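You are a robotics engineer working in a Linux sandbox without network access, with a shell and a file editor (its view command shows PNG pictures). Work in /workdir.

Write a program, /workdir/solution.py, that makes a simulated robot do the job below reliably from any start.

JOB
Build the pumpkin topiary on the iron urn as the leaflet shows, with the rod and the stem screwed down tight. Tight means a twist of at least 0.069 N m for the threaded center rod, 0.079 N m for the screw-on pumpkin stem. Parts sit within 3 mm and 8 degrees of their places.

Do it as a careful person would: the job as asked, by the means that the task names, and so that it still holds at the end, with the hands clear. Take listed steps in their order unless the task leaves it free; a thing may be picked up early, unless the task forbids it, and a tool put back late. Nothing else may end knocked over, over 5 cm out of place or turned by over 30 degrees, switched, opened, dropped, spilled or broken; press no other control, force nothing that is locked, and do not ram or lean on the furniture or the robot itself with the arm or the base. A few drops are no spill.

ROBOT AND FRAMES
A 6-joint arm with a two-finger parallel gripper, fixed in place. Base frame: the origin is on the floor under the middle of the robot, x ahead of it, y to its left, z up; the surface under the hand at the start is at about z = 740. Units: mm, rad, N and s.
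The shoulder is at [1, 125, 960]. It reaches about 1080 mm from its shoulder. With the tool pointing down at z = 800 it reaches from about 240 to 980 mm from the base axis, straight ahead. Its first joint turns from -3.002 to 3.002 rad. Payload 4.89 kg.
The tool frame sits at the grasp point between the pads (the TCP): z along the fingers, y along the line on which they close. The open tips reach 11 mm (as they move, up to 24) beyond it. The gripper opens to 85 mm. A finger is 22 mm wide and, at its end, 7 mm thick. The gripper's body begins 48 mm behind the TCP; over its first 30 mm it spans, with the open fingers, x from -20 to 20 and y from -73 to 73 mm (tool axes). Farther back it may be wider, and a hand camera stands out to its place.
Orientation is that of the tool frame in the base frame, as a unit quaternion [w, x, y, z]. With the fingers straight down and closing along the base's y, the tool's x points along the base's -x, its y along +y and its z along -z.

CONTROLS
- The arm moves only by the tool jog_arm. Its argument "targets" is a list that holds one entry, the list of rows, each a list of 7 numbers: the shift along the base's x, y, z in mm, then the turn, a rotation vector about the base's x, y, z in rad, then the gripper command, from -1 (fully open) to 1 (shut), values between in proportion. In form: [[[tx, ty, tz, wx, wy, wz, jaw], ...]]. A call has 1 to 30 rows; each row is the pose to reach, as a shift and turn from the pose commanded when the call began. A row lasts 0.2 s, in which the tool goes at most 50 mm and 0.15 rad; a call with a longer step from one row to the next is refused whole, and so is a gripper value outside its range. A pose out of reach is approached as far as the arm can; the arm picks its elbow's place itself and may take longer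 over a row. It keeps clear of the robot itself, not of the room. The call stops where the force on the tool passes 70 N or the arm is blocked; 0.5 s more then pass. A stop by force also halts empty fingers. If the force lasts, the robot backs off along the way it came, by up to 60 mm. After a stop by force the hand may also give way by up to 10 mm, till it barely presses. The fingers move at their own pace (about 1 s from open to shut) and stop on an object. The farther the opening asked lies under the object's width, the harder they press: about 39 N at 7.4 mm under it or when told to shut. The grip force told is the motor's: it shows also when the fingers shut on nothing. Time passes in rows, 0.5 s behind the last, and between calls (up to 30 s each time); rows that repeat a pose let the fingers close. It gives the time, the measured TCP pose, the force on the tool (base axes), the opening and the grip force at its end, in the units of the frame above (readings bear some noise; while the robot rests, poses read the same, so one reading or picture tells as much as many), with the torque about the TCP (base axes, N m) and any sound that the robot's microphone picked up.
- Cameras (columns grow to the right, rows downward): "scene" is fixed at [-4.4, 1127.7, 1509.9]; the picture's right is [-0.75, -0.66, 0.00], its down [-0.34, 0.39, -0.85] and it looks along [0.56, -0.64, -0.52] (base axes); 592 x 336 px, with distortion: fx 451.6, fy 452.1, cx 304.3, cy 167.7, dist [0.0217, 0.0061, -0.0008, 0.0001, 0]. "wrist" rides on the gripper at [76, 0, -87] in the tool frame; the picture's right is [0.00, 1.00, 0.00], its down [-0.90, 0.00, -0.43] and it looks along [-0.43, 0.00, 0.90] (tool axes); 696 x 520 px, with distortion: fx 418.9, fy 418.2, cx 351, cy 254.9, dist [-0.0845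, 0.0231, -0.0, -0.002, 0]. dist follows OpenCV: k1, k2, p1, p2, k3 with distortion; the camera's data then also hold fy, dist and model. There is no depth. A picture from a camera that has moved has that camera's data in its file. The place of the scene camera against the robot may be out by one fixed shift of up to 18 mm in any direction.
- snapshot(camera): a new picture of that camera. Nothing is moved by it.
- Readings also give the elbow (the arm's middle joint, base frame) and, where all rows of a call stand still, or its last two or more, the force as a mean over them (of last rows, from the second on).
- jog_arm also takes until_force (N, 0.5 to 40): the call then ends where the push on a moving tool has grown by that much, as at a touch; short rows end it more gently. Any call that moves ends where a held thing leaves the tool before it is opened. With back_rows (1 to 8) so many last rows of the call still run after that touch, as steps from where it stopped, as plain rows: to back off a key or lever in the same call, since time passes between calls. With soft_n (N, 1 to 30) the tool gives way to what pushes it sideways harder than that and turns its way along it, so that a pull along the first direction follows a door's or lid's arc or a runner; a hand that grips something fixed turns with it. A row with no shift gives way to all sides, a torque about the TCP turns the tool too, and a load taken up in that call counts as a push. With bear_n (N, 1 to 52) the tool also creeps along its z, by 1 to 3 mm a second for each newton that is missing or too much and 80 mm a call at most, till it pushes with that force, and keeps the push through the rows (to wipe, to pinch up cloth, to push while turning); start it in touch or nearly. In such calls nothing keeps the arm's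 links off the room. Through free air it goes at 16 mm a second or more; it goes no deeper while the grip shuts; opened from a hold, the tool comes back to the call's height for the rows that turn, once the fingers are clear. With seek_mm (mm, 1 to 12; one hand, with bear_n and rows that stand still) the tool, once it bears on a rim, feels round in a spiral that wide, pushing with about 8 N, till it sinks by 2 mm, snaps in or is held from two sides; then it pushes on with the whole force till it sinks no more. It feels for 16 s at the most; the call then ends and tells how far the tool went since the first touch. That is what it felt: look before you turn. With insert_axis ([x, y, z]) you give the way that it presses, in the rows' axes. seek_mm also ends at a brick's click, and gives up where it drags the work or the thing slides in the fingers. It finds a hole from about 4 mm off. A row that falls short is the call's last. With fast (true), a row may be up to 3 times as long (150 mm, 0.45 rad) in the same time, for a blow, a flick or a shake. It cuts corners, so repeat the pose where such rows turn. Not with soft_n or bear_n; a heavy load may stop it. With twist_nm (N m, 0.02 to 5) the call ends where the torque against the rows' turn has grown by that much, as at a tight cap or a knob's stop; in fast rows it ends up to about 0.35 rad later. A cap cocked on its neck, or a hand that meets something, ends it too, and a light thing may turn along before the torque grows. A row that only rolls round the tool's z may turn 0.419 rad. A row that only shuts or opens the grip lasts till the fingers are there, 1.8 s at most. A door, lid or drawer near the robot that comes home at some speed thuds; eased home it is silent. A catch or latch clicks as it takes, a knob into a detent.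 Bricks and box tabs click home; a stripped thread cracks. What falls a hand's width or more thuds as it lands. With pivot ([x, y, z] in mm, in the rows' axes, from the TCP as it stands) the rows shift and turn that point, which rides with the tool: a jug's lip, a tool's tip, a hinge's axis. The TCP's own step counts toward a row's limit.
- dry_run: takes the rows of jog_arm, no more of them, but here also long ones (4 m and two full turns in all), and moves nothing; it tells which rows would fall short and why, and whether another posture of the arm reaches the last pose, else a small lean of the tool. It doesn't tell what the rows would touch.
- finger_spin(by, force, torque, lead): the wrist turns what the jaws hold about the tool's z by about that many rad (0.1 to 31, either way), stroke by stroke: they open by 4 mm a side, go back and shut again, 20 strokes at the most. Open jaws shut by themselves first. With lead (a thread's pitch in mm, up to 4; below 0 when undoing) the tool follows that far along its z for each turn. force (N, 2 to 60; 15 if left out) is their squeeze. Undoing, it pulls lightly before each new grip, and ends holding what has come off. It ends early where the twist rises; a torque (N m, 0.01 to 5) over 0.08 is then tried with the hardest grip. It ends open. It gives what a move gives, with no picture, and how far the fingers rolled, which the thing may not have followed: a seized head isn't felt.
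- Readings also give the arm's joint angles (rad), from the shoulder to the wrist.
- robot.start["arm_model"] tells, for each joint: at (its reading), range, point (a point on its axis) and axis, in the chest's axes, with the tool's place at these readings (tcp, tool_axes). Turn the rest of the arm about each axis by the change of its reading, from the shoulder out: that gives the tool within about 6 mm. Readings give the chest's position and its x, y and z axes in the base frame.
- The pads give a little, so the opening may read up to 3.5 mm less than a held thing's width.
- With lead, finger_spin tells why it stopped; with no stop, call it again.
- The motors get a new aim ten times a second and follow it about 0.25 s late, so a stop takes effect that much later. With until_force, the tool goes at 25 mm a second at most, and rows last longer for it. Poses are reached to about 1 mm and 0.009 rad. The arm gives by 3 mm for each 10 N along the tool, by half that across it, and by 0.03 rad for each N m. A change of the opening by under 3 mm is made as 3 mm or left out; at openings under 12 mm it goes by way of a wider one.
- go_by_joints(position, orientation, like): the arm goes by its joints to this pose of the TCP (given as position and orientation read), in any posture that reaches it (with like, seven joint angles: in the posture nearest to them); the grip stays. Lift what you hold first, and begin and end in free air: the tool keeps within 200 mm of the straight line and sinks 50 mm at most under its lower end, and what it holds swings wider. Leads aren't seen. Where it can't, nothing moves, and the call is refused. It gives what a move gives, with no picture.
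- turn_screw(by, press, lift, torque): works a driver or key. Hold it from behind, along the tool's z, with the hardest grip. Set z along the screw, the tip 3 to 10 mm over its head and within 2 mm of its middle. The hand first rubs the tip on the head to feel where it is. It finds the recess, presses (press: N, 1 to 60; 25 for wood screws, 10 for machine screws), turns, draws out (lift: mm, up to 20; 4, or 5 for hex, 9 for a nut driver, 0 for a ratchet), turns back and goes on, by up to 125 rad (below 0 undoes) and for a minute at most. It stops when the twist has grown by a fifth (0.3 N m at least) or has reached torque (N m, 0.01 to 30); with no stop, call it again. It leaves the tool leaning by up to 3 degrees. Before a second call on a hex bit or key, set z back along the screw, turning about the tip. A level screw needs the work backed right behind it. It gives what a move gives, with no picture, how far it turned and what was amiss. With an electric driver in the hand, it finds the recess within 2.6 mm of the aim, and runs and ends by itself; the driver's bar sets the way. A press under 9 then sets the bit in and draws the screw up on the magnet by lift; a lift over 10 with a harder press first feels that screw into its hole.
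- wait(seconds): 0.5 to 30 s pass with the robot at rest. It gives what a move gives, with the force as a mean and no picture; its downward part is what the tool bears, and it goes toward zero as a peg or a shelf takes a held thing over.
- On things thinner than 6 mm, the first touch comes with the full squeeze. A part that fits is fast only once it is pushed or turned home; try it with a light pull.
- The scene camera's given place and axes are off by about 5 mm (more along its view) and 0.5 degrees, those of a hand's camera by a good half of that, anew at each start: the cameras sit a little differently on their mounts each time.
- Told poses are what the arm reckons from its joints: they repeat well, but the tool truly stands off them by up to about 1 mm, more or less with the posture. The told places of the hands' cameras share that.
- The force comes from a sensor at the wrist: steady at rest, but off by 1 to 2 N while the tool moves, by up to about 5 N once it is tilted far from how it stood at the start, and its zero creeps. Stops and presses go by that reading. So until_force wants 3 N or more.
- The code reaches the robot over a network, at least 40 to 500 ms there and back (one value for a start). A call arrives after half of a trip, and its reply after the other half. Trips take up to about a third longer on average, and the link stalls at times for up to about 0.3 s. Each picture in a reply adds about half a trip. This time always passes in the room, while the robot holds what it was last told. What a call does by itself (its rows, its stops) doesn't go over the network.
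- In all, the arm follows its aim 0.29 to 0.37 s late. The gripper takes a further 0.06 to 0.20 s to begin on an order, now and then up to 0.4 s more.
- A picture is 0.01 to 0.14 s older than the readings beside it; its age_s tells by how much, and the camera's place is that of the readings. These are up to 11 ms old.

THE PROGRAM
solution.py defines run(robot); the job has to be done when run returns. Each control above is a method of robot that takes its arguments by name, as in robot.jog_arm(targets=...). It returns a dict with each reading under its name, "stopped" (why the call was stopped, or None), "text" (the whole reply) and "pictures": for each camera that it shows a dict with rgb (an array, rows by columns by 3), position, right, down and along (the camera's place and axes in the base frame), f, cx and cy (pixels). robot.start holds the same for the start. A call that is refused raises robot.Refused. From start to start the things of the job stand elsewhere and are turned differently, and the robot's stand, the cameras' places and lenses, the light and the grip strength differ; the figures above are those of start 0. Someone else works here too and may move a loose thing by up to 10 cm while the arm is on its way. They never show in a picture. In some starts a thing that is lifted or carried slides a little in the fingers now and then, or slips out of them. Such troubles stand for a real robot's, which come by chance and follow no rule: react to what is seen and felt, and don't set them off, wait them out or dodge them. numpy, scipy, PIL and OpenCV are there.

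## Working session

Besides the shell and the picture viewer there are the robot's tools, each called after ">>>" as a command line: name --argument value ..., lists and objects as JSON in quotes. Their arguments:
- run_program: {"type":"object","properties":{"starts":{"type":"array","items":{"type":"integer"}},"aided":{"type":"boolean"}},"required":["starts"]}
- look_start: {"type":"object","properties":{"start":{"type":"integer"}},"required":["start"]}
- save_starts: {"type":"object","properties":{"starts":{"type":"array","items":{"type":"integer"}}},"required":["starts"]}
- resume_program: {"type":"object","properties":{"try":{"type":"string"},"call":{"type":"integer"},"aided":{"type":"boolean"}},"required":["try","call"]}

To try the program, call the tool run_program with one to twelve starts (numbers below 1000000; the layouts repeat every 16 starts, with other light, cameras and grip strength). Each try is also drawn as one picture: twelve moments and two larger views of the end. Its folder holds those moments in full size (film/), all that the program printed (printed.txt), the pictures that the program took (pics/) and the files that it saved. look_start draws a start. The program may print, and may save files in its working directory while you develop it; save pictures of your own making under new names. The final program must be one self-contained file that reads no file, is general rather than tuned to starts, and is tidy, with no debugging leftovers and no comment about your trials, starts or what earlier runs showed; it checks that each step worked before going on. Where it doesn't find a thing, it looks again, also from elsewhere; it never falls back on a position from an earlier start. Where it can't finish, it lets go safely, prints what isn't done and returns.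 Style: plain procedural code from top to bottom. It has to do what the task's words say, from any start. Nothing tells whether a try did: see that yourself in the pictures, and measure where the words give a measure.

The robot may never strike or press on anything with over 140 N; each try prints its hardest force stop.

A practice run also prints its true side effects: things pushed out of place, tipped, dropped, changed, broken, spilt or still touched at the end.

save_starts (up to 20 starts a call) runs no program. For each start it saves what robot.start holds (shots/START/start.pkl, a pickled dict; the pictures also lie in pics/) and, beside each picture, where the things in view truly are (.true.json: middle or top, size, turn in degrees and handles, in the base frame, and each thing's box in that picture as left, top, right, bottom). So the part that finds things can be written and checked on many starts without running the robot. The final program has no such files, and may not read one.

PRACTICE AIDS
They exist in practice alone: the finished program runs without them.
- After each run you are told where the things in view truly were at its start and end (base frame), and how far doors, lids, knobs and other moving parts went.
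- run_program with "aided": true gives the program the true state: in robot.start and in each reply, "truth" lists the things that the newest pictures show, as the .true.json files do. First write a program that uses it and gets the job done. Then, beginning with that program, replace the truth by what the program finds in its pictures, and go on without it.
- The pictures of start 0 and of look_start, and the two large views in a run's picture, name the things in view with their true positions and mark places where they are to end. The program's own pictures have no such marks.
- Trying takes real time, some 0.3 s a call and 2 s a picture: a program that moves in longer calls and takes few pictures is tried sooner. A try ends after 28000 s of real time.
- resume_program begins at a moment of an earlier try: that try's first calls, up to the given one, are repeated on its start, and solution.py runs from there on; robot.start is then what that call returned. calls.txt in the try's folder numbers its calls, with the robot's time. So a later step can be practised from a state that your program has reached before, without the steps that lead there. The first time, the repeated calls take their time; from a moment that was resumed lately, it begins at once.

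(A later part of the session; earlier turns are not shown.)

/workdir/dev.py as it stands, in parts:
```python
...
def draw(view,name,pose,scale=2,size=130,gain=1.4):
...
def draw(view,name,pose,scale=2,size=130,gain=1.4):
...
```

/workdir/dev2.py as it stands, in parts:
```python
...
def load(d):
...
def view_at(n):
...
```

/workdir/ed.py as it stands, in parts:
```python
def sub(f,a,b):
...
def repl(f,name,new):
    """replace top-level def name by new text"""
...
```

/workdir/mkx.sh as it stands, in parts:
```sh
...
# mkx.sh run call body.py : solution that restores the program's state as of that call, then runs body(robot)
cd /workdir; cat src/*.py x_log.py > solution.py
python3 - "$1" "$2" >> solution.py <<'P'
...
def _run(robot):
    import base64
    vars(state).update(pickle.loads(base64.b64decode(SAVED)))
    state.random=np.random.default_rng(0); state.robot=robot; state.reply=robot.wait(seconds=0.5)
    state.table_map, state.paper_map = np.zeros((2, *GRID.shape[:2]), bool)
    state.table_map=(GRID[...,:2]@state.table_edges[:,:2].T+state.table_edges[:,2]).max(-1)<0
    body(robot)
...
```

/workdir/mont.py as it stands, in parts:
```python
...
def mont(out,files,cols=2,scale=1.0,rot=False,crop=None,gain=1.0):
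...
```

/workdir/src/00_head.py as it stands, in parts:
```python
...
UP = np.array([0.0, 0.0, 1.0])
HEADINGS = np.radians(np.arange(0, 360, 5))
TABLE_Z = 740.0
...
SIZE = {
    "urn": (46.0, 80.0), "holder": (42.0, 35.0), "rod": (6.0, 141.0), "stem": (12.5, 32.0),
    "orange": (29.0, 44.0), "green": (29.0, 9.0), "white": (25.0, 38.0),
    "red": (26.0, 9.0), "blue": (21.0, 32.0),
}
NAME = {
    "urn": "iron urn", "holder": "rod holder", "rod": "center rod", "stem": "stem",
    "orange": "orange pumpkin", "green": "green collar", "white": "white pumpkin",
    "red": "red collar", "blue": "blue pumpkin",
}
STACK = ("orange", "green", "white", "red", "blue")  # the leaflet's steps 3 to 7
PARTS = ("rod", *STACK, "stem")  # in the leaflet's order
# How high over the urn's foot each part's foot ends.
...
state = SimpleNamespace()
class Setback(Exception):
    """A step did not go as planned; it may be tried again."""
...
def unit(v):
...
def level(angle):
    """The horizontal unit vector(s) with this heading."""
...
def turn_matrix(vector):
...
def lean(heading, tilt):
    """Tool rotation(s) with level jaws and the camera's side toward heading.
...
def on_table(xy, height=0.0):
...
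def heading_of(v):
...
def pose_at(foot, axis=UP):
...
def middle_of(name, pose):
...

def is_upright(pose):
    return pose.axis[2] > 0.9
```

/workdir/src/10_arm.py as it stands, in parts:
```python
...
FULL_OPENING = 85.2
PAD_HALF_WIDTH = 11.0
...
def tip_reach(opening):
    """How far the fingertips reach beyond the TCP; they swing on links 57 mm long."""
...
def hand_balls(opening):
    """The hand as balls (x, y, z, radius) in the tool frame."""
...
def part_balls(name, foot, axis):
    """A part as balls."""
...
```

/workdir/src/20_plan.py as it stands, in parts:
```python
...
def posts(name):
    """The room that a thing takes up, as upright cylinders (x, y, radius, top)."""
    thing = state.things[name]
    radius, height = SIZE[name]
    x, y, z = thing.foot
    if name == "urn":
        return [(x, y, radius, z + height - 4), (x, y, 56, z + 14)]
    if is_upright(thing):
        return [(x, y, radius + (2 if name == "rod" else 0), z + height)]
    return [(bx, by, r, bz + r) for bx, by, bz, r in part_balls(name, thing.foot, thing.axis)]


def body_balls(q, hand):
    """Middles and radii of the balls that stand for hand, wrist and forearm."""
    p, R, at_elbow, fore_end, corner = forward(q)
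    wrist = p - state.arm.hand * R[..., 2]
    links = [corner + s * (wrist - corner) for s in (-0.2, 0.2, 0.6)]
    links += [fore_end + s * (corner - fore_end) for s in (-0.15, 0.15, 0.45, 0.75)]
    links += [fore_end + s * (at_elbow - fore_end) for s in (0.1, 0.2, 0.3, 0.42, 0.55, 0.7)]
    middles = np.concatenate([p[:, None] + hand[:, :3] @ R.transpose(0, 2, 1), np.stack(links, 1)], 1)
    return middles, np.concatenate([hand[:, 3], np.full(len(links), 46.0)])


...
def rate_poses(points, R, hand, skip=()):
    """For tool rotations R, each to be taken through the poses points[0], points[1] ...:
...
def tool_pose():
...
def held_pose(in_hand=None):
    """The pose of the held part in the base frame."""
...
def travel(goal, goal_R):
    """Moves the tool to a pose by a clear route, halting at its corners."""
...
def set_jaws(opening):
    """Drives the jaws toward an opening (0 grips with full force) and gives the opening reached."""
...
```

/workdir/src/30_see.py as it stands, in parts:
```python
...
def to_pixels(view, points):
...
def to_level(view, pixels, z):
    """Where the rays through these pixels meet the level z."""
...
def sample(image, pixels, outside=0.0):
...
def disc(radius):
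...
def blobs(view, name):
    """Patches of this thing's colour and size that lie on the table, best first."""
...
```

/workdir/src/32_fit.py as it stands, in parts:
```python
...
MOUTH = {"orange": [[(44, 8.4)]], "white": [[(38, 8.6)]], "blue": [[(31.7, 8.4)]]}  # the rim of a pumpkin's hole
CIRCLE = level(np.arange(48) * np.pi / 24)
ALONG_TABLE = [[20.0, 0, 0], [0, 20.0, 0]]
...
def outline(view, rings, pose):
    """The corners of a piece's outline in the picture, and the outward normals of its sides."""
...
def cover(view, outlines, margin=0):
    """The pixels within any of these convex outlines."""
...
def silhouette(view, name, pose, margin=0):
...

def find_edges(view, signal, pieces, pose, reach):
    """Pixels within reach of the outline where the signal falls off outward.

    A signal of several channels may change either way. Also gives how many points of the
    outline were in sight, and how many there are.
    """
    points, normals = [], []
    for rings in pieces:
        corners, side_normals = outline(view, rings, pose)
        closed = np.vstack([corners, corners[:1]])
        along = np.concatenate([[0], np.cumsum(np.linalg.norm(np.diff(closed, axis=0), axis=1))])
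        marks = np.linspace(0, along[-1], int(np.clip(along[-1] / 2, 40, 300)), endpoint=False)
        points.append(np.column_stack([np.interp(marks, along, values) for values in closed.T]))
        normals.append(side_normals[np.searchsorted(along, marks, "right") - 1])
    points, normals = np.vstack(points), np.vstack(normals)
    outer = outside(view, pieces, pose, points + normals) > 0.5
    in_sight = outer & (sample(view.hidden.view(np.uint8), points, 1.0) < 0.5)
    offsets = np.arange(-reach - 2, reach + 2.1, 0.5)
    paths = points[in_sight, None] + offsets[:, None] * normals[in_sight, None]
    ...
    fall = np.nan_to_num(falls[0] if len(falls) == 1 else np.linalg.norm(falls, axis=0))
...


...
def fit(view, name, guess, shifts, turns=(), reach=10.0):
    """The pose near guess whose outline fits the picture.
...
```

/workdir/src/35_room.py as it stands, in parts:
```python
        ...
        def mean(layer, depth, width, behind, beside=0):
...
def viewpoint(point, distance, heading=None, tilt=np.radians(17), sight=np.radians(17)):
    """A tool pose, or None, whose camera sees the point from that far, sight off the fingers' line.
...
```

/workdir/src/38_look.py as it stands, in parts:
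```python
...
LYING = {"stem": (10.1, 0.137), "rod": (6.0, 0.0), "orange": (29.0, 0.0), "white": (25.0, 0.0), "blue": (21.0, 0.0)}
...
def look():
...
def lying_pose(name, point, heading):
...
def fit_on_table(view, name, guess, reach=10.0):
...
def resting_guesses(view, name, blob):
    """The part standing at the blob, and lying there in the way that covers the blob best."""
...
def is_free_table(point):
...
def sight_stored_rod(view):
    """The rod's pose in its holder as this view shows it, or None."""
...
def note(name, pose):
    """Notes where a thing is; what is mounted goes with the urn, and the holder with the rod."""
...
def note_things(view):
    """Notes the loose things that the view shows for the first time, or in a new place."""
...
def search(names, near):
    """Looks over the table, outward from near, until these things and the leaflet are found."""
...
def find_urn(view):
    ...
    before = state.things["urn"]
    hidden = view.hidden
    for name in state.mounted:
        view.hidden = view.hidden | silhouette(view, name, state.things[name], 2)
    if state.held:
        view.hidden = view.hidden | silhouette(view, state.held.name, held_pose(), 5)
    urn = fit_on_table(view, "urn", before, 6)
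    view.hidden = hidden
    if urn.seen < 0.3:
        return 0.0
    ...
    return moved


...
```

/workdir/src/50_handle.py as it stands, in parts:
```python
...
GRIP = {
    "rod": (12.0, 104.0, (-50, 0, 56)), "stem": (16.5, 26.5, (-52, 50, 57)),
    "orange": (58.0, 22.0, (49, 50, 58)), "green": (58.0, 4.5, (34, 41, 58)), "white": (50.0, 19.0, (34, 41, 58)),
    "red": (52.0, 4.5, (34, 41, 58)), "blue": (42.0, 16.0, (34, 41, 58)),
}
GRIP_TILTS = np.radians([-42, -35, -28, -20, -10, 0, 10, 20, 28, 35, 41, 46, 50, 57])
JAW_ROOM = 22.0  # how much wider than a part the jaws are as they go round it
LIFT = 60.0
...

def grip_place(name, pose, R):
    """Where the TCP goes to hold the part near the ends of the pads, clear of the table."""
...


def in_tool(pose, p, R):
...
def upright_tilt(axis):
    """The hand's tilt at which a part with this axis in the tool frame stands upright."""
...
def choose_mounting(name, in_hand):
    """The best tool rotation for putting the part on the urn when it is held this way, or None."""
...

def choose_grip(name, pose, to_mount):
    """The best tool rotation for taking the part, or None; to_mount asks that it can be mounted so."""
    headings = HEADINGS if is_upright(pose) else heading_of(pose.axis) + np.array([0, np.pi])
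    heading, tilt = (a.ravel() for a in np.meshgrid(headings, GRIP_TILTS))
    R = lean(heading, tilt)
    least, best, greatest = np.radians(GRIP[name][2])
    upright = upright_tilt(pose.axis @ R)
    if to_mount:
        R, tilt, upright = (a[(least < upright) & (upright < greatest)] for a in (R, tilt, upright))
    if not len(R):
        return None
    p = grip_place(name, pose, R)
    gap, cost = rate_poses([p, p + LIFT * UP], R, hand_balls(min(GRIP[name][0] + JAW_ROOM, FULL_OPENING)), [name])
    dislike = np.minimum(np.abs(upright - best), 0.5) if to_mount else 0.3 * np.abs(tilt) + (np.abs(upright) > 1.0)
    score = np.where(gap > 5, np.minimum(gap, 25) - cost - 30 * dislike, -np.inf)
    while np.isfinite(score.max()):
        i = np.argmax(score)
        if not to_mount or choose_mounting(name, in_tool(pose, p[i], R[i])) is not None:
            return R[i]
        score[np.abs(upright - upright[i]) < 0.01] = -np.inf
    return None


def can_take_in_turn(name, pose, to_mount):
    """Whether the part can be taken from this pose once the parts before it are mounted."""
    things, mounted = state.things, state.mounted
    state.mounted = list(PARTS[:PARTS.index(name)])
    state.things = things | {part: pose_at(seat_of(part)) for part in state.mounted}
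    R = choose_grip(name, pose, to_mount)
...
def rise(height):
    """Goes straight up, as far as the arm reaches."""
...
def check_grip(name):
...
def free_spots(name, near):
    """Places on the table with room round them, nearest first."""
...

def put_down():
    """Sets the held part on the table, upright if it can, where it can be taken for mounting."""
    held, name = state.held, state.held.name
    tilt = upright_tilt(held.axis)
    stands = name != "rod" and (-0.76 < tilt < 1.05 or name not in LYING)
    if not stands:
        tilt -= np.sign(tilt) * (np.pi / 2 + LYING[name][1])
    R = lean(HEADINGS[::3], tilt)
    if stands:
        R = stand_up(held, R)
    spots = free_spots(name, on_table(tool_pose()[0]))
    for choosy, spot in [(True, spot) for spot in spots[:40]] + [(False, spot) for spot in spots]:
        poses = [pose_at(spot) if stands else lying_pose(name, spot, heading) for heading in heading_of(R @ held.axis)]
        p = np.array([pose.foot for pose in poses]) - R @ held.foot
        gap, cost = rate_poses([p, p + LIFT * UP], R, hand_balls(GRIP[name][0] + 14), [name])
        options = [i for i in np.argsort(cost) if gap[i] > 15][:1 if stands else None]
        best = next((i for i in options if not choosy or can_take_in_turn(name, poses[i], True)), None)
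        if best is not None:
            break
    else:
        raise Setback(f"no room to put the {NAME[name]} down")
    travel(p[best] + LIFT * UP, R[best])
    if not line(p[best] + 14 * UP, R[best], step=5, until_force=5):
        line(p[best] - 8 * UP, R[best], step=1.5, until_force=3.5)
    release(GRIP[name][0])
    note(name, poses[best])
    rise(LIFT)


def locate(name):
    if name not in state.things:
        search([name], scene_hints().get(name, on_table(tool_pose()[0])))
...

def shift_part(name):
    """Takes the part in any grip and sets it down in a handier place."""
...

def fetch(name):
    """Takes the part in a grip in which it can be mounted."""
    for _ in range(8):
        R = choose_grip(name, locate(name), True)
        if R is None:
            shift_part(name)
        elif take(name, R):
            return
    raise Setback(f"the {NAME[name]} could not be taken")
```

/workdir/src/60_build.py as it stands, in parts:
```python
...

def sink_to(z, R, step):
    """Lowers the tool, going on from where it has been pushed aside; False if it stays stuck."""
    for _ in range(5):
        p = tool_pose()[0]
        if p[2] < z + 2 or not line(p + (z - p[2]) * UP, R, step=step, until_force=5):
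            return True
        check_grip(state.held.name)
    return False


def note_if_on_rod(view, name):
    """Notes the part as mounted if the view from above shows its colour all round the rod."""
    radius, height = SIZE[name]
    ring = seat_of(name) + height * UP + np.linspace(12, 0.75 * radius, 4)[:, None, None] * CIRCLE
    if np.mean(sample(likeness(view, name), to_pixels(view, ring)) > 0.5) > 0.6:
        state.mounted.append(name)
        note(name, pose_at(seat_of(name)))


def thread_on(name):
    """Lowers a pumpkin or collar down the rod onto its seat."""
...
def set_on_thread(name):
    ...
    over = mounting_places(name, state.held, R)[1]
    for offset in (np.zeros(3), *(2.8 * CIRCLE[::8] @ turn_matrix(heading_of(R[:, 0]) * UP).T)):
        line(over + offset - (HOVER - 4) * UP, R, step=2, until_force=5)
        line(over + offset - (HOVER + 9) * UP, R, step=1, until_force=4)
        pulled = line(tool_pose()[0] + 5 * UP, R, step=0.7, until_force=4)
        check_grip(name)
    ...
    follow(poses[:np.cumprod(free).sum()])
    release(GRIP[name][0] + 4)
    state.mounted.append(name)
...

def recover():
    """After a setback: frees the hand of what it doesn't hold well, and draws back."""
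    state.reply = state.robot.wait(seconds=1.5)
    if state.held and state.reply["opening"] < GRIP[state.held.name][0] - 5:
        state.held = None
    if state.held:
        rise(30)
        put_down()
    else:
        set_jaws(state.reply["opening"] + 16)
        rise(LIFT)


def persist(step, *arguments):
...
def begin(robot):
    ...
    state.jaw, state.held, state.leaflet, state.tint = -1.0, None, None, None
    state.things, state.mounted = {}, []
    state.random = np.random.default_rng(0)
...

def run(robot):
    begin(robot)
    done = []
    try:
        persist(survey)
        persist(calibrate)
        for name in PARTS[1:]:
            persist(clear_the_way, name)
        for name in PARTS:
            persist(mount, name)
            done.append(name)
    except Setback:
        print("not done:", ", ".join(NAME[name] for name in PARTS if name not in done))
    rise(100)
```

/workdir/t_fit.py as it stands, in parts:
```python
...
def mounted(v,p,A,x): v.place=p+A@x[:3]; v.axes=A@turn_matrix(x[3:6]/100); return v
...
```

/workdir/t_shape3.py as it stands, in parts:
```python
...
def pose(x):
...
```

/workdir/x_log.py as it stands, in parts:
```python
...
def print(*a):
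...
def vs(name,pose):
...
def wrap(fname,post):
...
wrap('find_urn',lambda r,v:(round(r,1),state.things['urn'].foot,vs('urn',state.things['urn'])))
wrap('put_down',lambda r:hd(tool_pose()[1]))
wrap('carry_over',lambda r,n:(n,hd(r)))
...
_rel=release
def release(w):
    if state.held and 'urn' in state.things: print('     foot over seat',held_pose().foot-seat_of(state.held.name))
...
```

View /workdir/v/a.png

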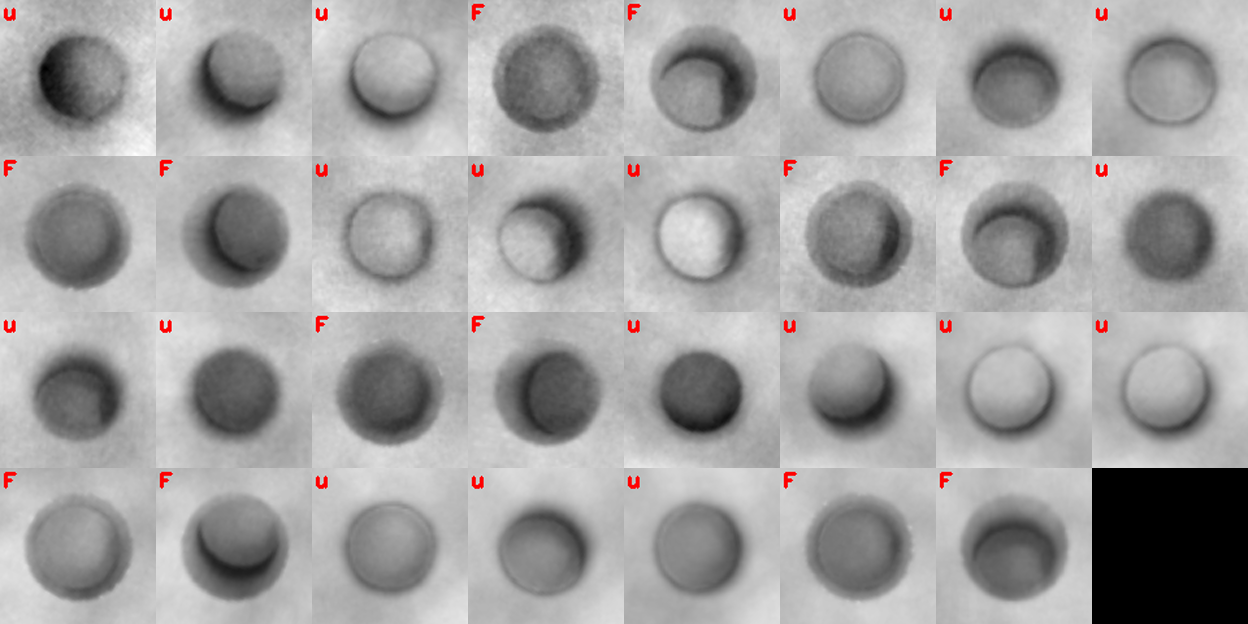

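```bash
cd /workdir && cp -r src src_v1 && cat > e1.py <<'E'
from ed import *
repl('00_head.py','is_upright','''
def is_upright(pose):
    """Whether the part stands on its foot or on its top."""
    return abs(pose.axis[2]) > 0.9


def turned_over(name, pose):
    return pose_at(pose.foot + SIZE[name][1] * pose.axis, -pose.axis)
''')
sub('00_head.py','''PARTS = (''','''COLLARS = ("green", "red")
PARTS = (''')
sub('20_plan.py','''def body_balls(''','''def room_round(name, pose):
    """The gap between a part and the thing nearest to it, and the way from that thing to the part."""
    balls = part_balls(name, pose.foot, pose.axis)
    others = np.array([post for other in state.things if other != name for post in posts(other)])
    gaps = np.linalg.norm(balls[:, None, :2] - others[:, :2], axis=-1) - balls[:, 3:] - others[:, 2]
    nearest = others[np.argmin(gaps.min(0))]
    return gaps.min(), unit((middle_of(name, pose) - nearest[:3]) * [1, 1, 0])


def may_lean(name, pose):
    """Whether the part has come down so near something that it may lean on it."""
    stored = name == "rod" and is_upright(pose)
    return name in state.handled and not stored and room_round(name, pose)[0] < 10


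def body_balls(''')
sub('32_fit.py','''def find_edges(''','''def without(view, masks):
    """The view with these parts of it left out."""
    return SimpleNamespace(**vars(view) | {"hidden": np.any([view.hidden, *masks], 0)})


def find_edges(''')
repl('38_look.py','sight','''
def sight_lying_rod(view):
    """The rod's pose on its side as this view shows it, or None: a narrow bar, darker than the table."""
    mm = (view.place[2] - TABLE_Z) / view.focus
    darker = cv2.morphologyEx(view.light, cv2.MORPH_BLACKHAT, disc(min(14 / mm, 45)))
    grey = (np.abs(view.red - 0.1) < 0.16) & (np.abs(view.blue - 0.05) < 0.2)
    bars = cv2.morphologyEx(((darker > 0.35) & grey & ~view.hidden).astype(np.uint8), cv2.MORPH_CLOSE, disc(1 + 3 / mm))
    count, labels, stats, _ = cv2.connectedComponentsWithStats(bars)
    poses = []
    for label in 1 + np.flatnonzero(stats[1:, cv2.CC_STAT_AREA] * mm ** 2 > 400):
        points = to_level(view, np.argwhere(labels == label)[:, ::-1], TABLE_Z + LYING["rod"][0])
        line = cv2.fitLine(points[:, :2].astype(np.float32), cv2.DIST_WELSCH, 5, 0.01, 0.01)[:, 0]
        axis, base = np.array([*line[:2], 0]), on_table(line[2:])
        along = (points - base)[np.abs((points - base) @ np.cross(UP, axis)) < 7] @ axis
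        if len(along) * mm ** 2 < 400 or not 85 < np.ptp(along) < 190 or not is_free_table(base + 5 * UP):
            continue
        for end, inward in ((base + along.min() * axis, axis), (base + along.max() * axis, -axis)):
            for way in (inward, -inward):
                guess = lying_pose("rod", end + inward * SIZE["rod"][1] / 2, heading_of(way))
                poses.append(fit(view, "rod", guess, ALONG_TABLE, [0.1 * UP], 6))
    poses = [pose for pose in poses if pose.seen > 0.5 and pose.match > (0.45 if may_lean("rod", pose) else 0.65)]
    return max(poses, key=lambda pose: pose.match, default=None)


def is_overturned(view, collar):
    """Whether a collar lies upside down: its hole is countersunk on the underside only."""
    middles = collar.foot + [(x, y, SIZE["green"][1]) for x in np.arange(-2, 2.1, 0.25) for y in np.arange(-2, 2.1, 0.25)]
    light = np.log(view.rgb.sum(-1) + 10)

    def edge_at(radius):
        inner, outer = (sample(light, to_pixels(view, middles[:, None] + (radius + step) * CIRCLE)) for step in (-0.4, 0.4))
        return np.percentile(outer - inner, 30, axis=1).max()

    return unit(view.place - collar.foot)[2] > 0.85 and edge_at(8.3) > edge_at(7.4)


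def sight(view, name):
    """The thing's pose on the table as this view shows it, or None."""
    if name in state.handled and "urn" in state.things:  # it may have fallen next to something of its colour
        bowl = cover(view, [outline(view, [(35, 25), (70, 47), (77, 47)], state.things["urn"])[0]])
        others = [other for other in PARTS if other != name and other in state.things]
        view = without(view, [bowl] + [silhouette(view, other, state.things[other], 1) for other in others])
    if name == "rod":
        return sight_stored_rod(view) or (sight_lying_rod(view) if name in state.handled else None)
    found = [blob for blob in blobs(view, name) if is_free_table(on_table(blob.point, 5))][:3]
    if name == "holder":
        return next((pose_at(on_table(blob.point)) for blob in found if blob.size > 0.65 and blob.around > 0.45), None)
    poses = [fit_on_table(view, name, guess) for blob in found for guess in resting_guesses(view, name, blob)]
    clear = [pose for pose in poses if pose.match > (0.72 if name == "stem" else 0.62) and pose.seen > 0.6]
    rough = [pose for pose in poses if pose.match > 0.35 and pose.seen > 0.35 and may_lean(name, pose)]
    return max(clear or rough, key=lambda pose: pose.match + 0.1 * (is_upright(pose) and name in MOUTH), default=None)
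''')
sub('38_look.py','''    hidden = view.hidden
    for name in state.mounted:
        view.hidden = view.hidden | silhouette(view, name, state.things[name], 2)
    if state.held:
        view.hidden = view.hidden | silhouette(view, state.held.name, held_pose(), 5)
    urn = fit_on_table(view, "urn", before, 6)
    view.hidden = hidden
''','''    in_front = [silhouette(view, name, state.things[name], 2) for name in state.mounted]
    if state.held:
        in_front.append(silhouette(view, state.held.name, held_pose(), 5))
    urn = fit_on_table(without(view, in_front), "urn", before, 6)
''')
sub('60_build.py','state.things, state.mounted = {}, []','state.things, state.mounted, state.handled = {}, [], set()')
E
python3 e1.py; sed -i 's/vars(state).update(pickle.loads(e\[.state.\]))/state.handled=set(); vars(state).update(pickle.loads(e["state"]))/' dev2.py; cat > t3.py <<'E'
exec(open('dev2.py').read())
ims=[]
for d in ('026_start4','026_start21','026_start38'):
    load(d); drops=[e['n'] for e in SN if e['stack'][-2]=='drop']
    for e in SN:
        n=e['n']
        if 'wrist' not in e['pic'] or n<10: continue
        v=view_at(n); state.handled={'rod'}; t=time.time()
        if n<drops[-1]:
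            if n%3==0:
                p=sight_lying_rod(v)
                if p: print('FALSE',d,n,p.foot,p.match)
            continue
        p=sight(v,'rod'); print(d,n,p and (middle_of('rod',p),p.axis,round(p.match,2),round(p.seen,2)),round(time.time()-t,2))
        ims.append(draw(v,'rod',p,1,230))
mont('v/a.png',ims,5,0.7)
E
python3 t3.py
```

```text
FALSE 026_start4 24 [832.49 281.13 746.  ] 0.95
026_start4 139 (array([420.47, 456.19, 746.  ]), array([ 0.9 , -0.44,  0.  ]), np.float64(0.9), np.float64(1.0)) 0.26
026_start4 142 None 0.34
026_start4 144 (array([420.5 , 456.44, 746.  ]), array([ 0.9 , -0.44,  0.  ]), np.float64(0.93), np.float64(1.0)) 0.26
026_start4 146 (array([417.05, 459.18, 746.  ]), array([-0.9 ,  0.44,  0.  ]), np.float64(0.84), np.float64(1.0)) 0.33
026_start4 149 None 0.36
FALSE 026_start21 84 [892.26 173.65 746.  ] 0.5909090909090909
FALSE 026_start21 108 [883.17 167.   746.  ] 0.797979797979798
026_start21 130 (array([585.35, 476.15, 746.  ]), array([0.17, 0.99, 0.  ]), np.float64(0.79), np.float64(1.0)) 0.19
026_start21 133 None 0.35
026_start21 135 (array([585.03, 477.18, 746.  ]), array([0.17, 0.99, 0.  ]), np.float64(0.82), np.float64(1.0)) 0.19
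026_start21 137 (array([588.88, 477.64, 746.  ]), array([0.15, 0.99, 0.  ]), np.float64(0.73), np.float64(1.0)) 0.39
026_start21 140 (array([588.78, 487.45, 746.  ]), array([0.15, 0.99, 0.  ]), np.float64(0.81), np.float64(1.0)) 0.64
FALSE 026_start38 114 [737.93  49.2  746.  ] 0.611764705882353
026_start38 151 (array([519.45,  13.17, 746.  ]), array([0.57, 0.82, 0.  ]), np.float64(0.96), np.float64(1.0)) 0.2
026_start38 154 None 0.33
026_start38 156 (array([519.79,  13.49, 746.  ]), array([0.57, 0.82, 0.  ]), np.float64(0.94), np.float64(1.0)) 0.28
026_start38 158 (array([518.91,  12.89, 746.  ]), array([0.57, 0.82, 0.  ]), np.float64(0.85), np.float64(1.0)) 0.36
026_start38 161 None 0.47
```

View /workdir/v/a.png

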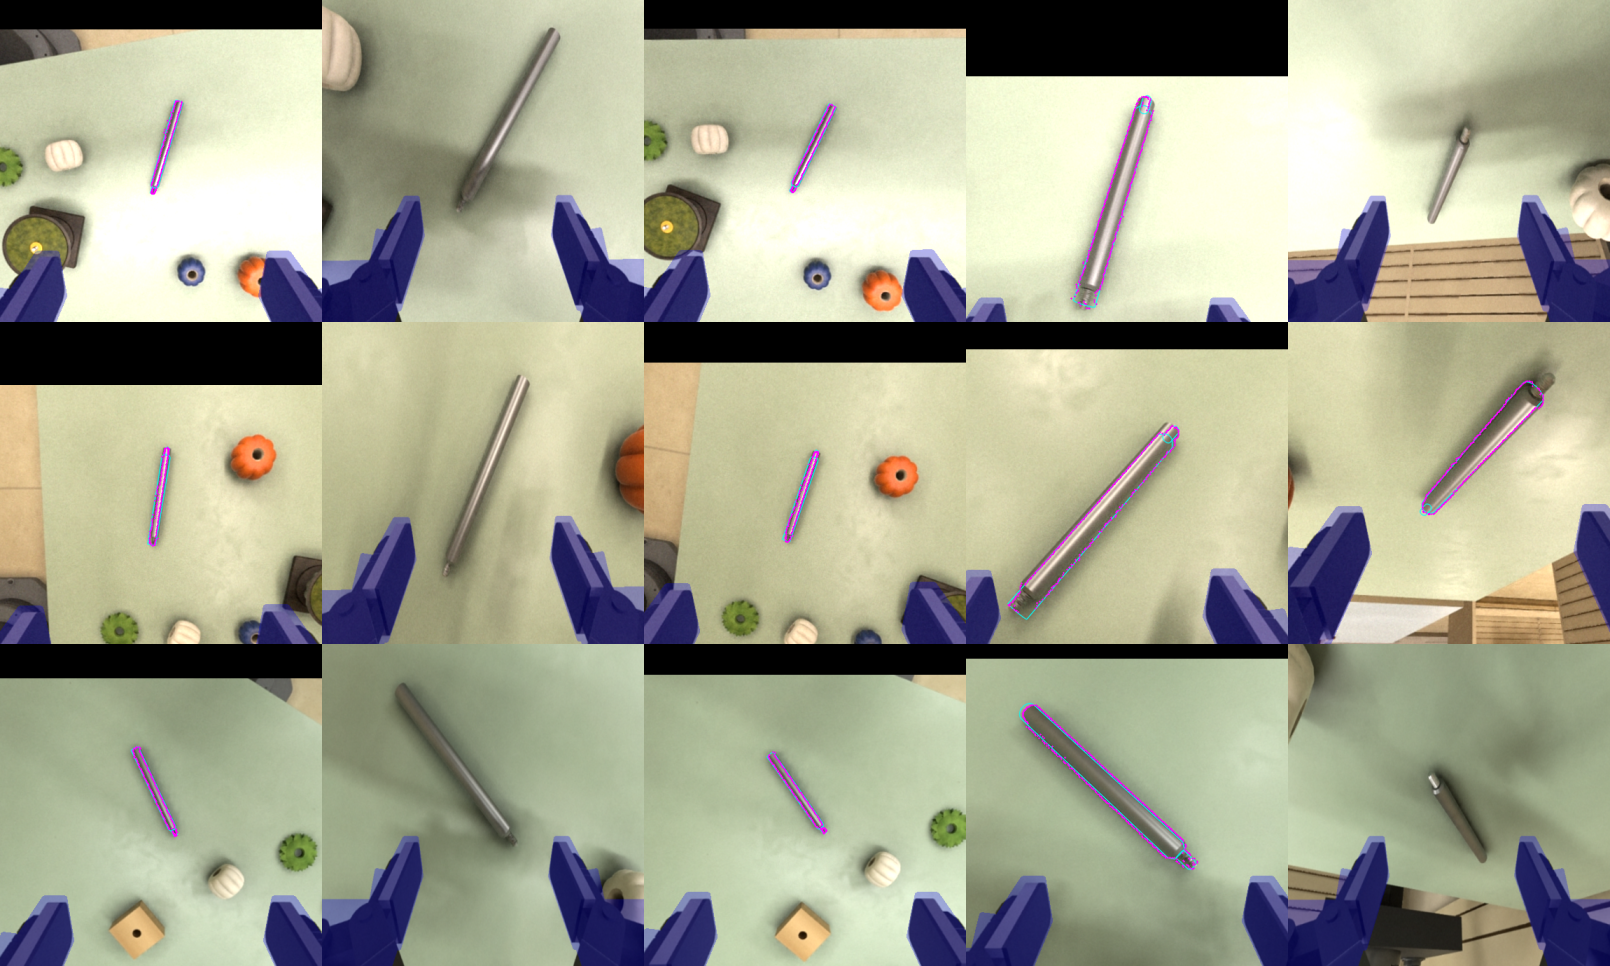

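```bash
cd /workdir && cat > t3.py <<'E'
exec(open('dev2.py').read())
ims=[]
for d,ns in (('026_start4',(139,142,146)),('026_start21',(130,133,137)),('026_start38',(151,154,158))):
    load(d)
    for n in ns:
        v=view_at(n)
        a=np.clip(60+(v.red+v.blue)*600,0,255).astype(np.uint8); b=np.clip(200+v.light*130,0,255).astype(np.uint8)
        ims+=[cv2.cvtColor(x[:400,150:550],cv2.COLOR_GRAY2BGR) for x in (a,b)]
mont('v/a.png',ims,6,0.66)
E
python3 t3.py
```

```text
(no output)
```

View /workdir/v/a.png

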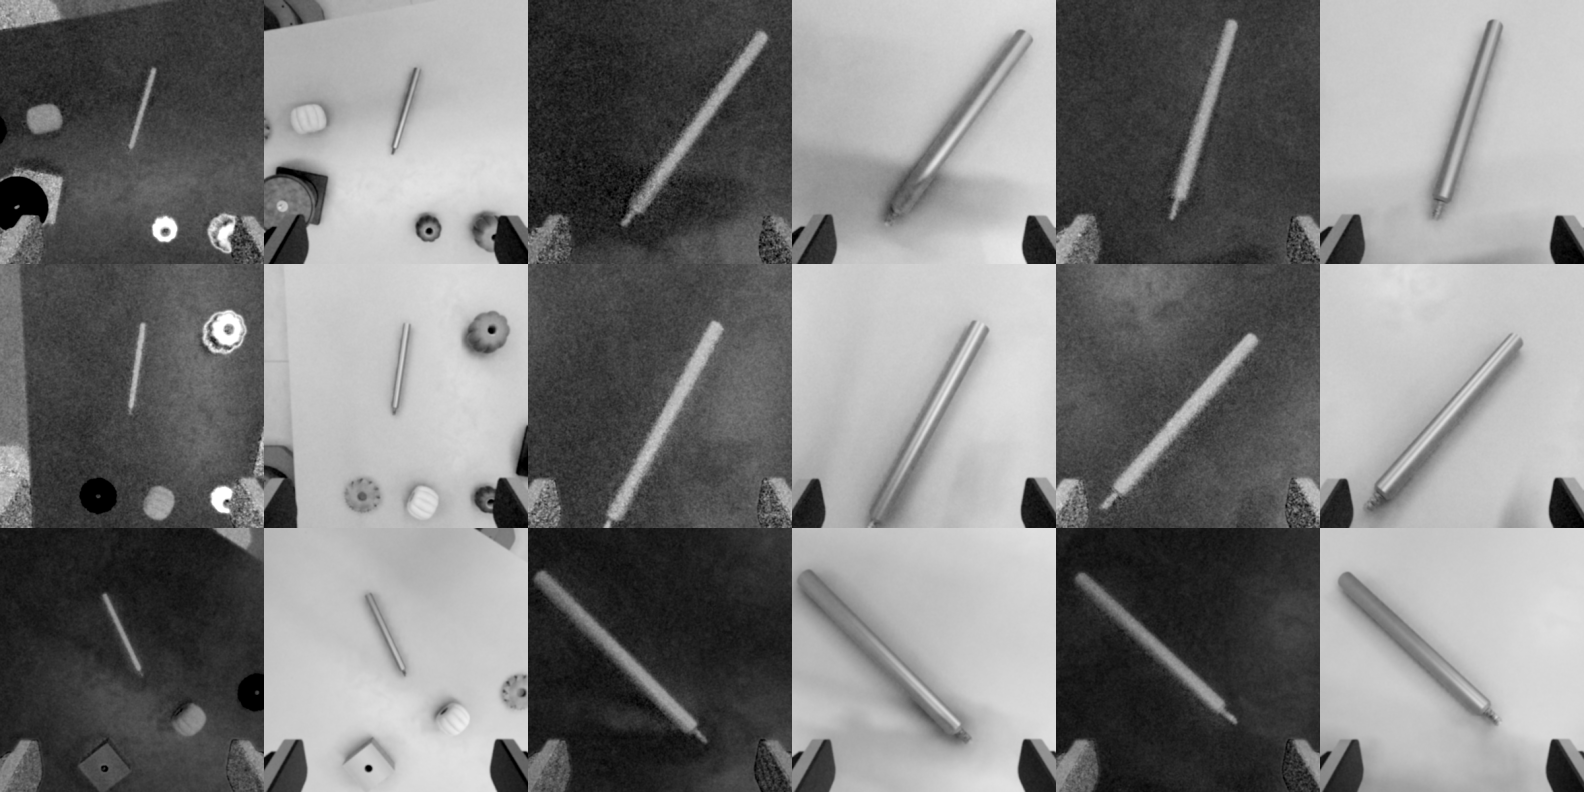

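```bash
cd /workdir && cat > e1.py <<'E'
from ed import *
repl('38_look.py','sight_lying_rod','''
def sight_lying_rod(view):
    """The rod's pose on its side as this view shows it, or None: a bar less green than the table, thin at one end."""
    mm = (view.place[2] - TABLE_Z) / view.focus
    if "holder" in state.things:
        view = without(view, [silhouette(view, "rod", state.things["holder"], 4 / mm)])
    plain = ~view.hidden & (view.light > -1.7) & (np.abs(view.red - view.blue) < 0.3)
    plain = cv2.erode(plain.view(np.uint8), disc(2)) > 0
    steel = cv2.morphologyEx(cv2.GaussianBlur(view.red + view.blue, (0, 0), 1), cv2.MORPH_TOPHAT, disc(min(12 / mm, 45)))
    count, labels, stats, _ = cv2.connectedComponentsWithStats(((steel > 0.1) & plain).view(np.uint8))
    steps, best, least_miss = np.arange(-170.0, 171), None, 0.035
    for label in 1 + np.flatnonzero(stats[1:, cv2.CC_STAT_AREA] * mm ** 2 > 350):
        points = to_level(view, np.argwhere(labels == label)[:, ::-1], TABLE_Z + LYING["rod"][0])
        found = cv2.fitLine(points[:, :2].astype(np.float32), cv2.DIST_WELSCH, 5, 0.01, 0.01)[:, 0]
        base = on_table(found[2:], LYING["rod"][0])
        for axis in np.array([[*found[:2], 0], [*-found[:2], 0]]):
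            strip = base + steps[:, None, None] * axis + np.arange(-12, 13)[:, None] * np.cross(UP, axis)
            values = sample(np.where(plain, steel, np.nan), to_pixels(view, strip), np.nan)
            profile = values[:, 8:17].mean(1) - np.fmin(values[:, :3].mean(1), values[:, -3:].mean(1))
            at, profile = steps[np.isfinite(profile)], profile[np.isfinite(profile)]
            if (profile > 0.06).sum() < 70 or not is_free_table(base):
                continue
            profile = np.clip(profile / np.median(profile[profile > 0.06]), 0, 1)
            shapes = np.interp(at - steps[:, None], [-1, 2, 128, 131, 139, 141], [0, 1, 1, 0.45, 0.45, 0])
            misses = ((profile - shapes) ** 2).mean(1)
            foot = steps[np.argmin(misses)]
            if misses.min() < least_miss and max(foot - at[0], at[-1] - foot - SIZE["rod"][1]) > 3:
                best, least_miss = pose_at(base + foot * axis, axis), misses.min()
    if best: best.match = least_miss; best.seen=1
    return best
''')
E
python3 e1.py; cat > t3.py <<'E'
exec(open('dev2.py').read())
ims=[]
for d in ('026_start4','026_start21','026_start38'):
    load(d); drops=[e['n'] for e in SN if e['stack'][-2]=='drop']
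    for e in SN:
        n=e['n']
        if 'wrist' not in e['pic'] or n<10: continue
        v=view_at(n); state.handled={'rod'}; t=time.time()
        if n<drops[-1]:
                p=sight(v,'rod')
                if p and not is_upright(p): print('FALSE',d,n,p.foot,p.match)
                continue
        p=sight(v,'rod'); print(d,n,p and (middle_of('rod',p),p.axis,round(p.match,3)),round(time.time()-t,2))
        ims.append(draw(v,'rod',p,1,230))
mont('v/a.png',ims,5,0.7)
E
python3 t3.py
```

```text
026_start4 139 (array([419.76, 458.96, 746.  ]), array([ 0.9 , -0.44,  0.  ]), np.float64(0.008)) 0.12
026_start4 142 (array([419.12, 458.93, 746.  ]), array([ 0.9 , -0.44,  0.  ]), np.float64(0.006)) 0.42
026_start4 144 (array([418.83, 459.69, 746.  ]), array([ 0.9 , -0.44,  0.  ]), np.float64(0.011)) 0.13
026_start4 146 (array([418.01, 459.22, 746.  ]), array([ 0.9 , -0.44,  0.  ]), np.float64(0.007)) 0.47
026_start4 149 None 0.87
026_start21 130 (array([586.37, 475.59, 746.  ]), array([-0.15, -0.99,  0.  ]), np.float64(0.003)) 0.12
026_start21 133 (array([586.87, 476.48, 746.  ]), array([-0.15, -0.99,  0.  ]), np.float64(0.006)) 0.41
026_start21 135 (array([586.21, 475.94, 746.  ]), array([-0.15, -0.99,  0.  ]), np.float64(0.003)) 0.12
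026_start21 137 (array([586.52, 478.58, 746.  ]), array([-0.15, -0.99,  0.  ]), np.float64(0.004)) 0.52
026_start21 140 None 0.87
026_start38 151 (array([517.91,  14.23, 746.  ]), array([0.57, 0.82, 0.  ]), np.float64(0.002)) 0.13
026_start38 154 (array([517.15,  13.42, 746.  ]), array([0.57, 0.82, 0.  ]), np.float64(0.006)) 0.42
026_start38 156 (array([517.78,  13.82, 746.  ]), array([0.57, 0.82, 0.  ]), np.float64(0.002)) 0.13
026_start38 158 (array([516.56,  12.92, 746.  ]), array([0.57, 0.82, 0.  ]), np.float64(0.01)) 0.47
026_start38 161 None 0.89
```

```bash
cd /workdir && cat > e1.py <<'E'
from ed import *
sub('38_look.py','''    if best: best.match = least_miss; best.seen=1
''','')
repl('50_handle.py','grip_place','''
def grip_at(point, width, R):
    """Where the TCP goes to hold this point near the ends of the pads, clear of the table."""
    tip = tip_reach(width)
    p = point - R[..., 2] * (tip - 13)
    lowest = p[..., 2] + R[..., 2, 2] * tip - np.abs(R[..., 2, 0]) * PAD_HALF_WIDTH
    return p + np.maximum(TABLE_Z + 1.8 - lowest, 0)[..., None] * UP


def grip_place(name, pose, R):
    width, along = GRIP[name][:2]
    return grip_at(pose.foot + along * pose.axis, width, R)
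''')
repl('50_handle.py','choose_grip','''
def choose_grip(name, pose, to_mount):
    """The best tool rotation for taking the part, or None; to_mount asks that it can be mounted so."""
    headings = HEADINGS if is_upright(pose) else heading_of(pose.axis) + np.array([0, np.pi])
    heading, tilt = (a.ravel() for a in np.meshgrid(headings, GRIP_TILTS))
    R = lean(heading, tilt)
    least, best, greatest = np.radians(GRIP[name][2])
    upright = upright_tilt(pose.axis @ R)
    usable = (least < upright) & (upright < greatest) | (not to_mount)
    if name in COLLARS or (name == "rod" and not is_upright(pose)):  # these don't show well from low down
        usable &= tilt >= 0
    R, tilt, upright = R[usable], tilt[usable], upright[usable]
    if not len(R):
        return None
    p = grip_place(name, pose, R)
    gap, cost = rate_poses([p, p + LIFT * UP], R, hand_balls(min(GRIP[name][0] + JAW_ROOM, FULL_OPENING)), [name])
    if to_mount:
        dislike = np.minimum(np.abs(upright - best), 0.5)
    else:
        dislike = 0.3 * np.abs(tilt) + 3 * (name != "rod") * np.maximum(np.abs(upright) - 0.9, 0)
    score = np.where(gap > 5, np.minimum(gap, 25) - cost - 30 * dislike, -np.inf)
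    while np.isfinite(score.max()):
        i = np.argmax(score)
        if not to_mount or choose_mounting(name, in_tool(pose, p[i], R[i])) is not None:
            return R[i]
        score[np.abs(upright - upright[i]) < 0.01] = -np.inf
    return None
''')
repl('50_handle.py','take','''
def sight_again(name):
    """The part's pose in a new picture; if it has gone, looks for it and gives None."""
    known = state.things[name]
    view = look()
    note_things(view)
    pose = sight(view, name)
    if pose is None:
        del state.things[name]
        search([name], on_table(known.foot))
        return None
    if name in MOUTH and pose.axis @ known.axis < -0.5:  # a pumpkin's ends are alike
        pose = turned_over(name, pose)
    if name in COLLARS and name in state.handled and is_overturned(view, pose):
        pose = turned_over(name, pose)
    note(name, pose)
    return pose


def note_held(name, pose):
    """Notes that the jaws have shut on the part, which centres it between them."""
    taken = in_tool(pose, *tool_pose())
    taken = pose_at(taken.foot * [1, 0, 1], unit(taken.axis * [1, 0, 1]))
    state.held = SimpleNamespace(name=name, foot=taken.foot, axis=taken.axis, taken=taken, setbacks=0)
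    state.handled.add(name)
    del state.things[name]


def take(name, R):
    """Grips the part with this tool rotation and lifts it; False if it wasn't where it had been seen."""
    planned = state.things[name]
    set_jaws(GRIP[name][0] + JAW_ROOM)
    travel(grip_place(name, planned, R) + LIFT * UP, R)
    pose = sight_again(name)
    if pose is None or np.linalg.norm(pose.foot - planned.foot) > 6 or pose.axis @ planned.axis < 0.98:
        return False
    R = turn_matrix(UP * np.cross(planned.axis, pose.axis)[2]) @ R
    p = grip_place(name, pose, R)
    line(p + (LIFT - 8) * UP, R)
    if line(p, R, step=5, until_force=6):
        raise Setback(f"the hand met something on its way down to the {NAME[name]}")
    set_jaws(0)
    check_grip(name)
    note_held(name, pose)
    if rise(LIFT):
        raise Setback(f"the {NAME[name]} did not come up")
    return True
''')
repl('50_handle.py','release','''
def release():
    set_jaws(state.reply["opening"] + 16)
    state.held = None
''')
repl('50_handle.py','put_down','''
def put_down():
    """Sets the held part on open table: the rod on its side, the others as upright as the hand can tilt."""
    held, name = state.held, state.held.name
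    hand, part = hand_balls(state.reply["opening"] + 16), part_balls(name, held.foot, held.axis)
    wanted = upright_tilt(held.axis)
    if name == "rod":
        wanted -= np.copysign(np.pi / 2, wanted)
    tilts = np.linspace(np.clip(wanted, -1.0, 1.0), 0, 30)
    part_low, hand_low = ((balls[:, :3] @ lean(0, tilts)[:, 2].T - balls[:, 3:]).min(0) for balls in (part, hand[hand[:, 2] < -30]))
    first = np.argmax(hand_low > part_low + 9)
    R = lean(HEADINGS[::3], tilts[first])
    middles = R @ middle_of(name, held)
    spots = free_spots(name, on_table(tool_pose()[0]))
    for choosy, spot in [(True, spot) for spot in spots[:40]] + [(False, spot) for spot in spots]:
        poses = [lying_pose(name, spot, heading) if name == "rod" else pose_at(spot) for heading in heading_of(R @ held.axis)]
        p = spot - middles * [1, 1, 0] - part_low[first] * UP
        gap, cost = rate_poses([p, p + LIFT * UP], R, hand, [name])
        options = [i for i in np.argsort(cost - np.minimum(gap, 25)) if gap[i] > 8][:8 if name == "rod" else 1]
        best = next((i for i in options if not choosy or can_take_in_turn(name, poses[i], True)), None)
        if best is not None:
            break
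    else:
        raise Setback(f"no room to put the {NAME[name]} down")
    travel(p[best] + LIFT * UP, R[best])
    if not line(p[best] + 14 * UP, R[best], step=5, until_force=5):
        line(p[best] - 8 * UP, R[best], step=1.5, until_force=3.5)
    release()
    note(name, poses[best])
    rise(LIFT)
''')
repl('50_handle.py','shift_part','''
def pull_clear(name):
    """Takes a part that lies against something wherever the fingers find room, and sets it down in the open."""
    above = viewpoint(middle_of(name, state.things[name]), 280)
    if above is None:
        raise Setback(f"the {NAME[name]} is out of reach")
    set_jaws(FULL_OPENING)
    travel(*above)
    pose = sight_again(name)
    if pose is None:
        return
    middle, away = middle_of(name, pose), room_round(name, pose)[1]
    if name == "rod":
        width, headings, offsets = GRIP[name][0], heading_of(pose.axis) + np.array([0, np.pi]), np.arange(-56, 46, 20)
    else:
        width, headings, offsets = max(2 * SIZE[name][0], SIZE[name][1]), HEADINGS, [0]
    heading, tilt, offset = (a.ravel() for a in np.meshgrid(headings, GRIP_TILTS, offsets))
    R = lean(heading, tilt)
    p = grip_at(middle + offset[:, None] * pose.axis, width, R)
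    gap, cost = rate_poses([p, p + LIFT * UP], R, hand_balls(width + 18), [name])
    best = np.argmax(np.minimum(gap, 15) - 0.3 * cost - 6 * np.abs(tilt) - 0.08 * np.abs(offset) + state.random.normal(0, 1, len(R)))
    if gap[best] < -8:
        raise Setback(f"the {NAME[name]} is out of reach")
    p, R = p[best], R[best]
    set_jaws(width + 18)
    travel(p + LIFT * UP, R)
    line(p, R, step=3, until_force=4)
    if tool_pose()[0][2] > p[2] + 18 or set_jaws(0) < 5:
        raise Setback(f"the fingers did not get round the {NAME[name]}")
    note_held(name, pose if name == "rod" else pose_at(on_table(middle)))
    line(tool_pose()[0] + 14 * away + 8 * UP, step=3, until_force=5)
    if rise(LIFT):
        raise Setback(f"the {NAME[name]} did not come up")
    put_down()


def shift_part(name):
    """Takes the part in any grip and sets it down in a handier place."""
    pose = state.things[name]
    R = None if may_lean(name, pose) else choose_grip(name, pose, False)
    if R is None:
        pull_clear(name)
    elif take(name, R):
        put_down()
''')
repl('50_handle.py','fetch','''
def fetch(name):
    """Takes the part in a grip in which it can be mounted."""
    for _ in range(8):
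        pose = locate(name)
        R = None if may_lean(name, pose) else choose_grip(name, pose, True)
        if R is None:
            shift_part(name)
        elif take(name, R):
            return
    raise Setback(f"the {NAME[name]} could not be taken")
''')
repl('60_build.py','sink_to','''
def sink_to(z, R, step):
    """Lowers the tool, going on from where it has been pushed aside and feeling round where it sticks."""
    stuck_at, offsets = None, []
    for _ in range(20):
        p = tool_pose()[0]
        if p[2] < z + 2 or not line(p + (z - p[2]) * UP, R, step=step if stuck_at is None else 2, until_force=5):
            return True
        check_grip(state.held.name)
        if stuck_at is None or tool_pose()[0][2] < stuck_at[2] - 3:
            stuck_at = tool_pose()[0]
            push = heading_of(np.array(state.reply["contact_force"]))
            offsets = [np.zeros(3), *(2.0 * level(push + np.radians([0, 60, -60, 120, -120, 180])))]
        if not offsets:
            break
        offset = offsets.pop(0)
        if offset.any():
            line(stuck_at + offset + 3 * UP, R, step=1, until_force=5)
    return False
''')
sub('60_build.py','''    release(GRIP[name][0])
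''','''    release()
''')
sub('60_build.py','release(GRIP[name][0] + 4)','release()')
sub('60_build.py','''    for offset in (np.zeros(3), *(2.8 * CIRCLE[::8] @ turn_matrix(heading_of(R[:, 0]) * UP).T)):
''','''    for offset in (*np.zeros((2, 3)), *(2.8 * level(heading_of(R[:, 0]) + np.radians([0, 180, 60, 240, 120, 300])))):
''')
sub('60_build.py','''        pulled = line(''','''        line(tool_pose()[0] - 4 * UP, R, step=0.7, until_force=5)
        pulled = line(''')
repl('60_build.py','recover','''
def recover():
    """After a setback: draws back, and sets down what has failed twice in the same grip."""
    state.reply = state.robot.wait(seconds=1.5)
    if state.held and state.reply["opening"] > 5:
        state.held.setbacks += 1
        rise(30)
        if state.held.setbacks > (3 if state.held.name == "rod" else 1):
            put_down()
    else:
        release()
        rise(LIFT)
''')
repl('60_build.py','persist','''
def attempt(step, *arguments):
    """Does a step and tells whether it worked."""
    try:
        step(*arguments)
    except (Setback, state.robot.Refused) as setback:
        print(f"setback: {setback}")
        return False
    return True


def persist(step, *arguments):
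    """Does a step, tries it again after setbacks, and tells whether it worked in the end."""
    for _ in range(10):
        if attempt(step, *arguments):
            return True
        attempt(recover)
    return False
''')
repl('60_build.py','run','''
def run(robot):
    begin(robot)
    to_do = list(PARTS)
    if persist(survey) and persist(calibrate):
        for name in PARTS[1:]:
            persist(clear_the_way, name)
        while to_do and persist(mount, to_do[0]):
            to_do.pop(0)
    if state.held:
        attempt(put_down)
    rise(100)
    if to_do:
        print("not done:", ", ".join(NAME[name] for name in to_do))
''')
sub('x_log.py','def release(w):','def release():')
sub('x_log.py','_rel(w)','_rel()')
sub('x_log.py',"wrap('put_down'","wrap('sight_again',lambda r,n:(n,r and (middle_of(n,r),r.axis,getattr(r,'match',None),vs(n,r))))\nwrap('pull_clear',lambda r,n:n)\nwrap('put_down'")
E
python3 e1.py; ./mk.sh; sed -i 's/    vars(state).update(pickle.loads(base64/    state.handled=set(); vars(state).update(pickle.loads(base64/' mkx.sh
cat > b3.py <<'E'
def body(robot):
    state.handled={'rod','orange'}; state.things.pop('orange',None)
    persist(mount,'orange')
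E
./mkx.sh 021_start10 127 b3.py
```

```text
(no output)
```

>>> resume_program --try "021_start10" --call 127 --aided true

```text
start 10: the program ran to its end; ended at 548 s after 88 calls; force stops 0; side effects: none; picture: runs/027_start10/film.png
truly, at the start (base frame, mm): cast iron urn middle [717.0, 517.0, 780.0], turned -103.0 degrees; large orange stacking pumpkin middle [744.0, 649.0, 762.0], turned 81.0 degrees; green leaf collar middle [524.0, 296.0, 744.0], turned -51.0 degrees; medium white stacking pumpkin middle [713.0, 71.0, 759.0], turned -20.0 degrees; red leaf collar middle [582.0, 409.0, 744.0], turned 109.0 degrees; small blue stacking pumpkin middle [818.0, 359.0, 756.0], turned 42.0 degrees; threaded center rod middle [701.0, 247.0, 815.0], turned -122.0 degrees; screw-on pumpkin stem middle [495.0, 197.0, 750.0], turned 108.0 degrees; rod holder middle [701.0, 247.0, 757.0], turned -122.0 degrees
truly, at the end (base frame, mm): cast iron urn middle [717.0, 517.0, 780.0], turned -104.0 degrees; large orange stacking pumpkin middle [717.0, 516.0, 834.0], turned -45.0 degrees; green leaf collar middle [524.0, 296.0, 744.0], turned -51.0 degrees; red leaf collar middle [582.0, 409.0, 744.0], turned 109.0 degrees; threaded center rod middle [717.0, 517.0, 882.0], turned -121.0 degrees; screw-on pumpkin stem middle [495.0, 197.0, 750.0], turned 108.0 degrees; topiary leaflet middle [973.0, 388.0, 873.0], turned -91.0 degrees; rod holder middle [702.0, 247.0, 757.0], turned -122.0 degrees
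[32] setback: the orange pumpkin did not come up
```

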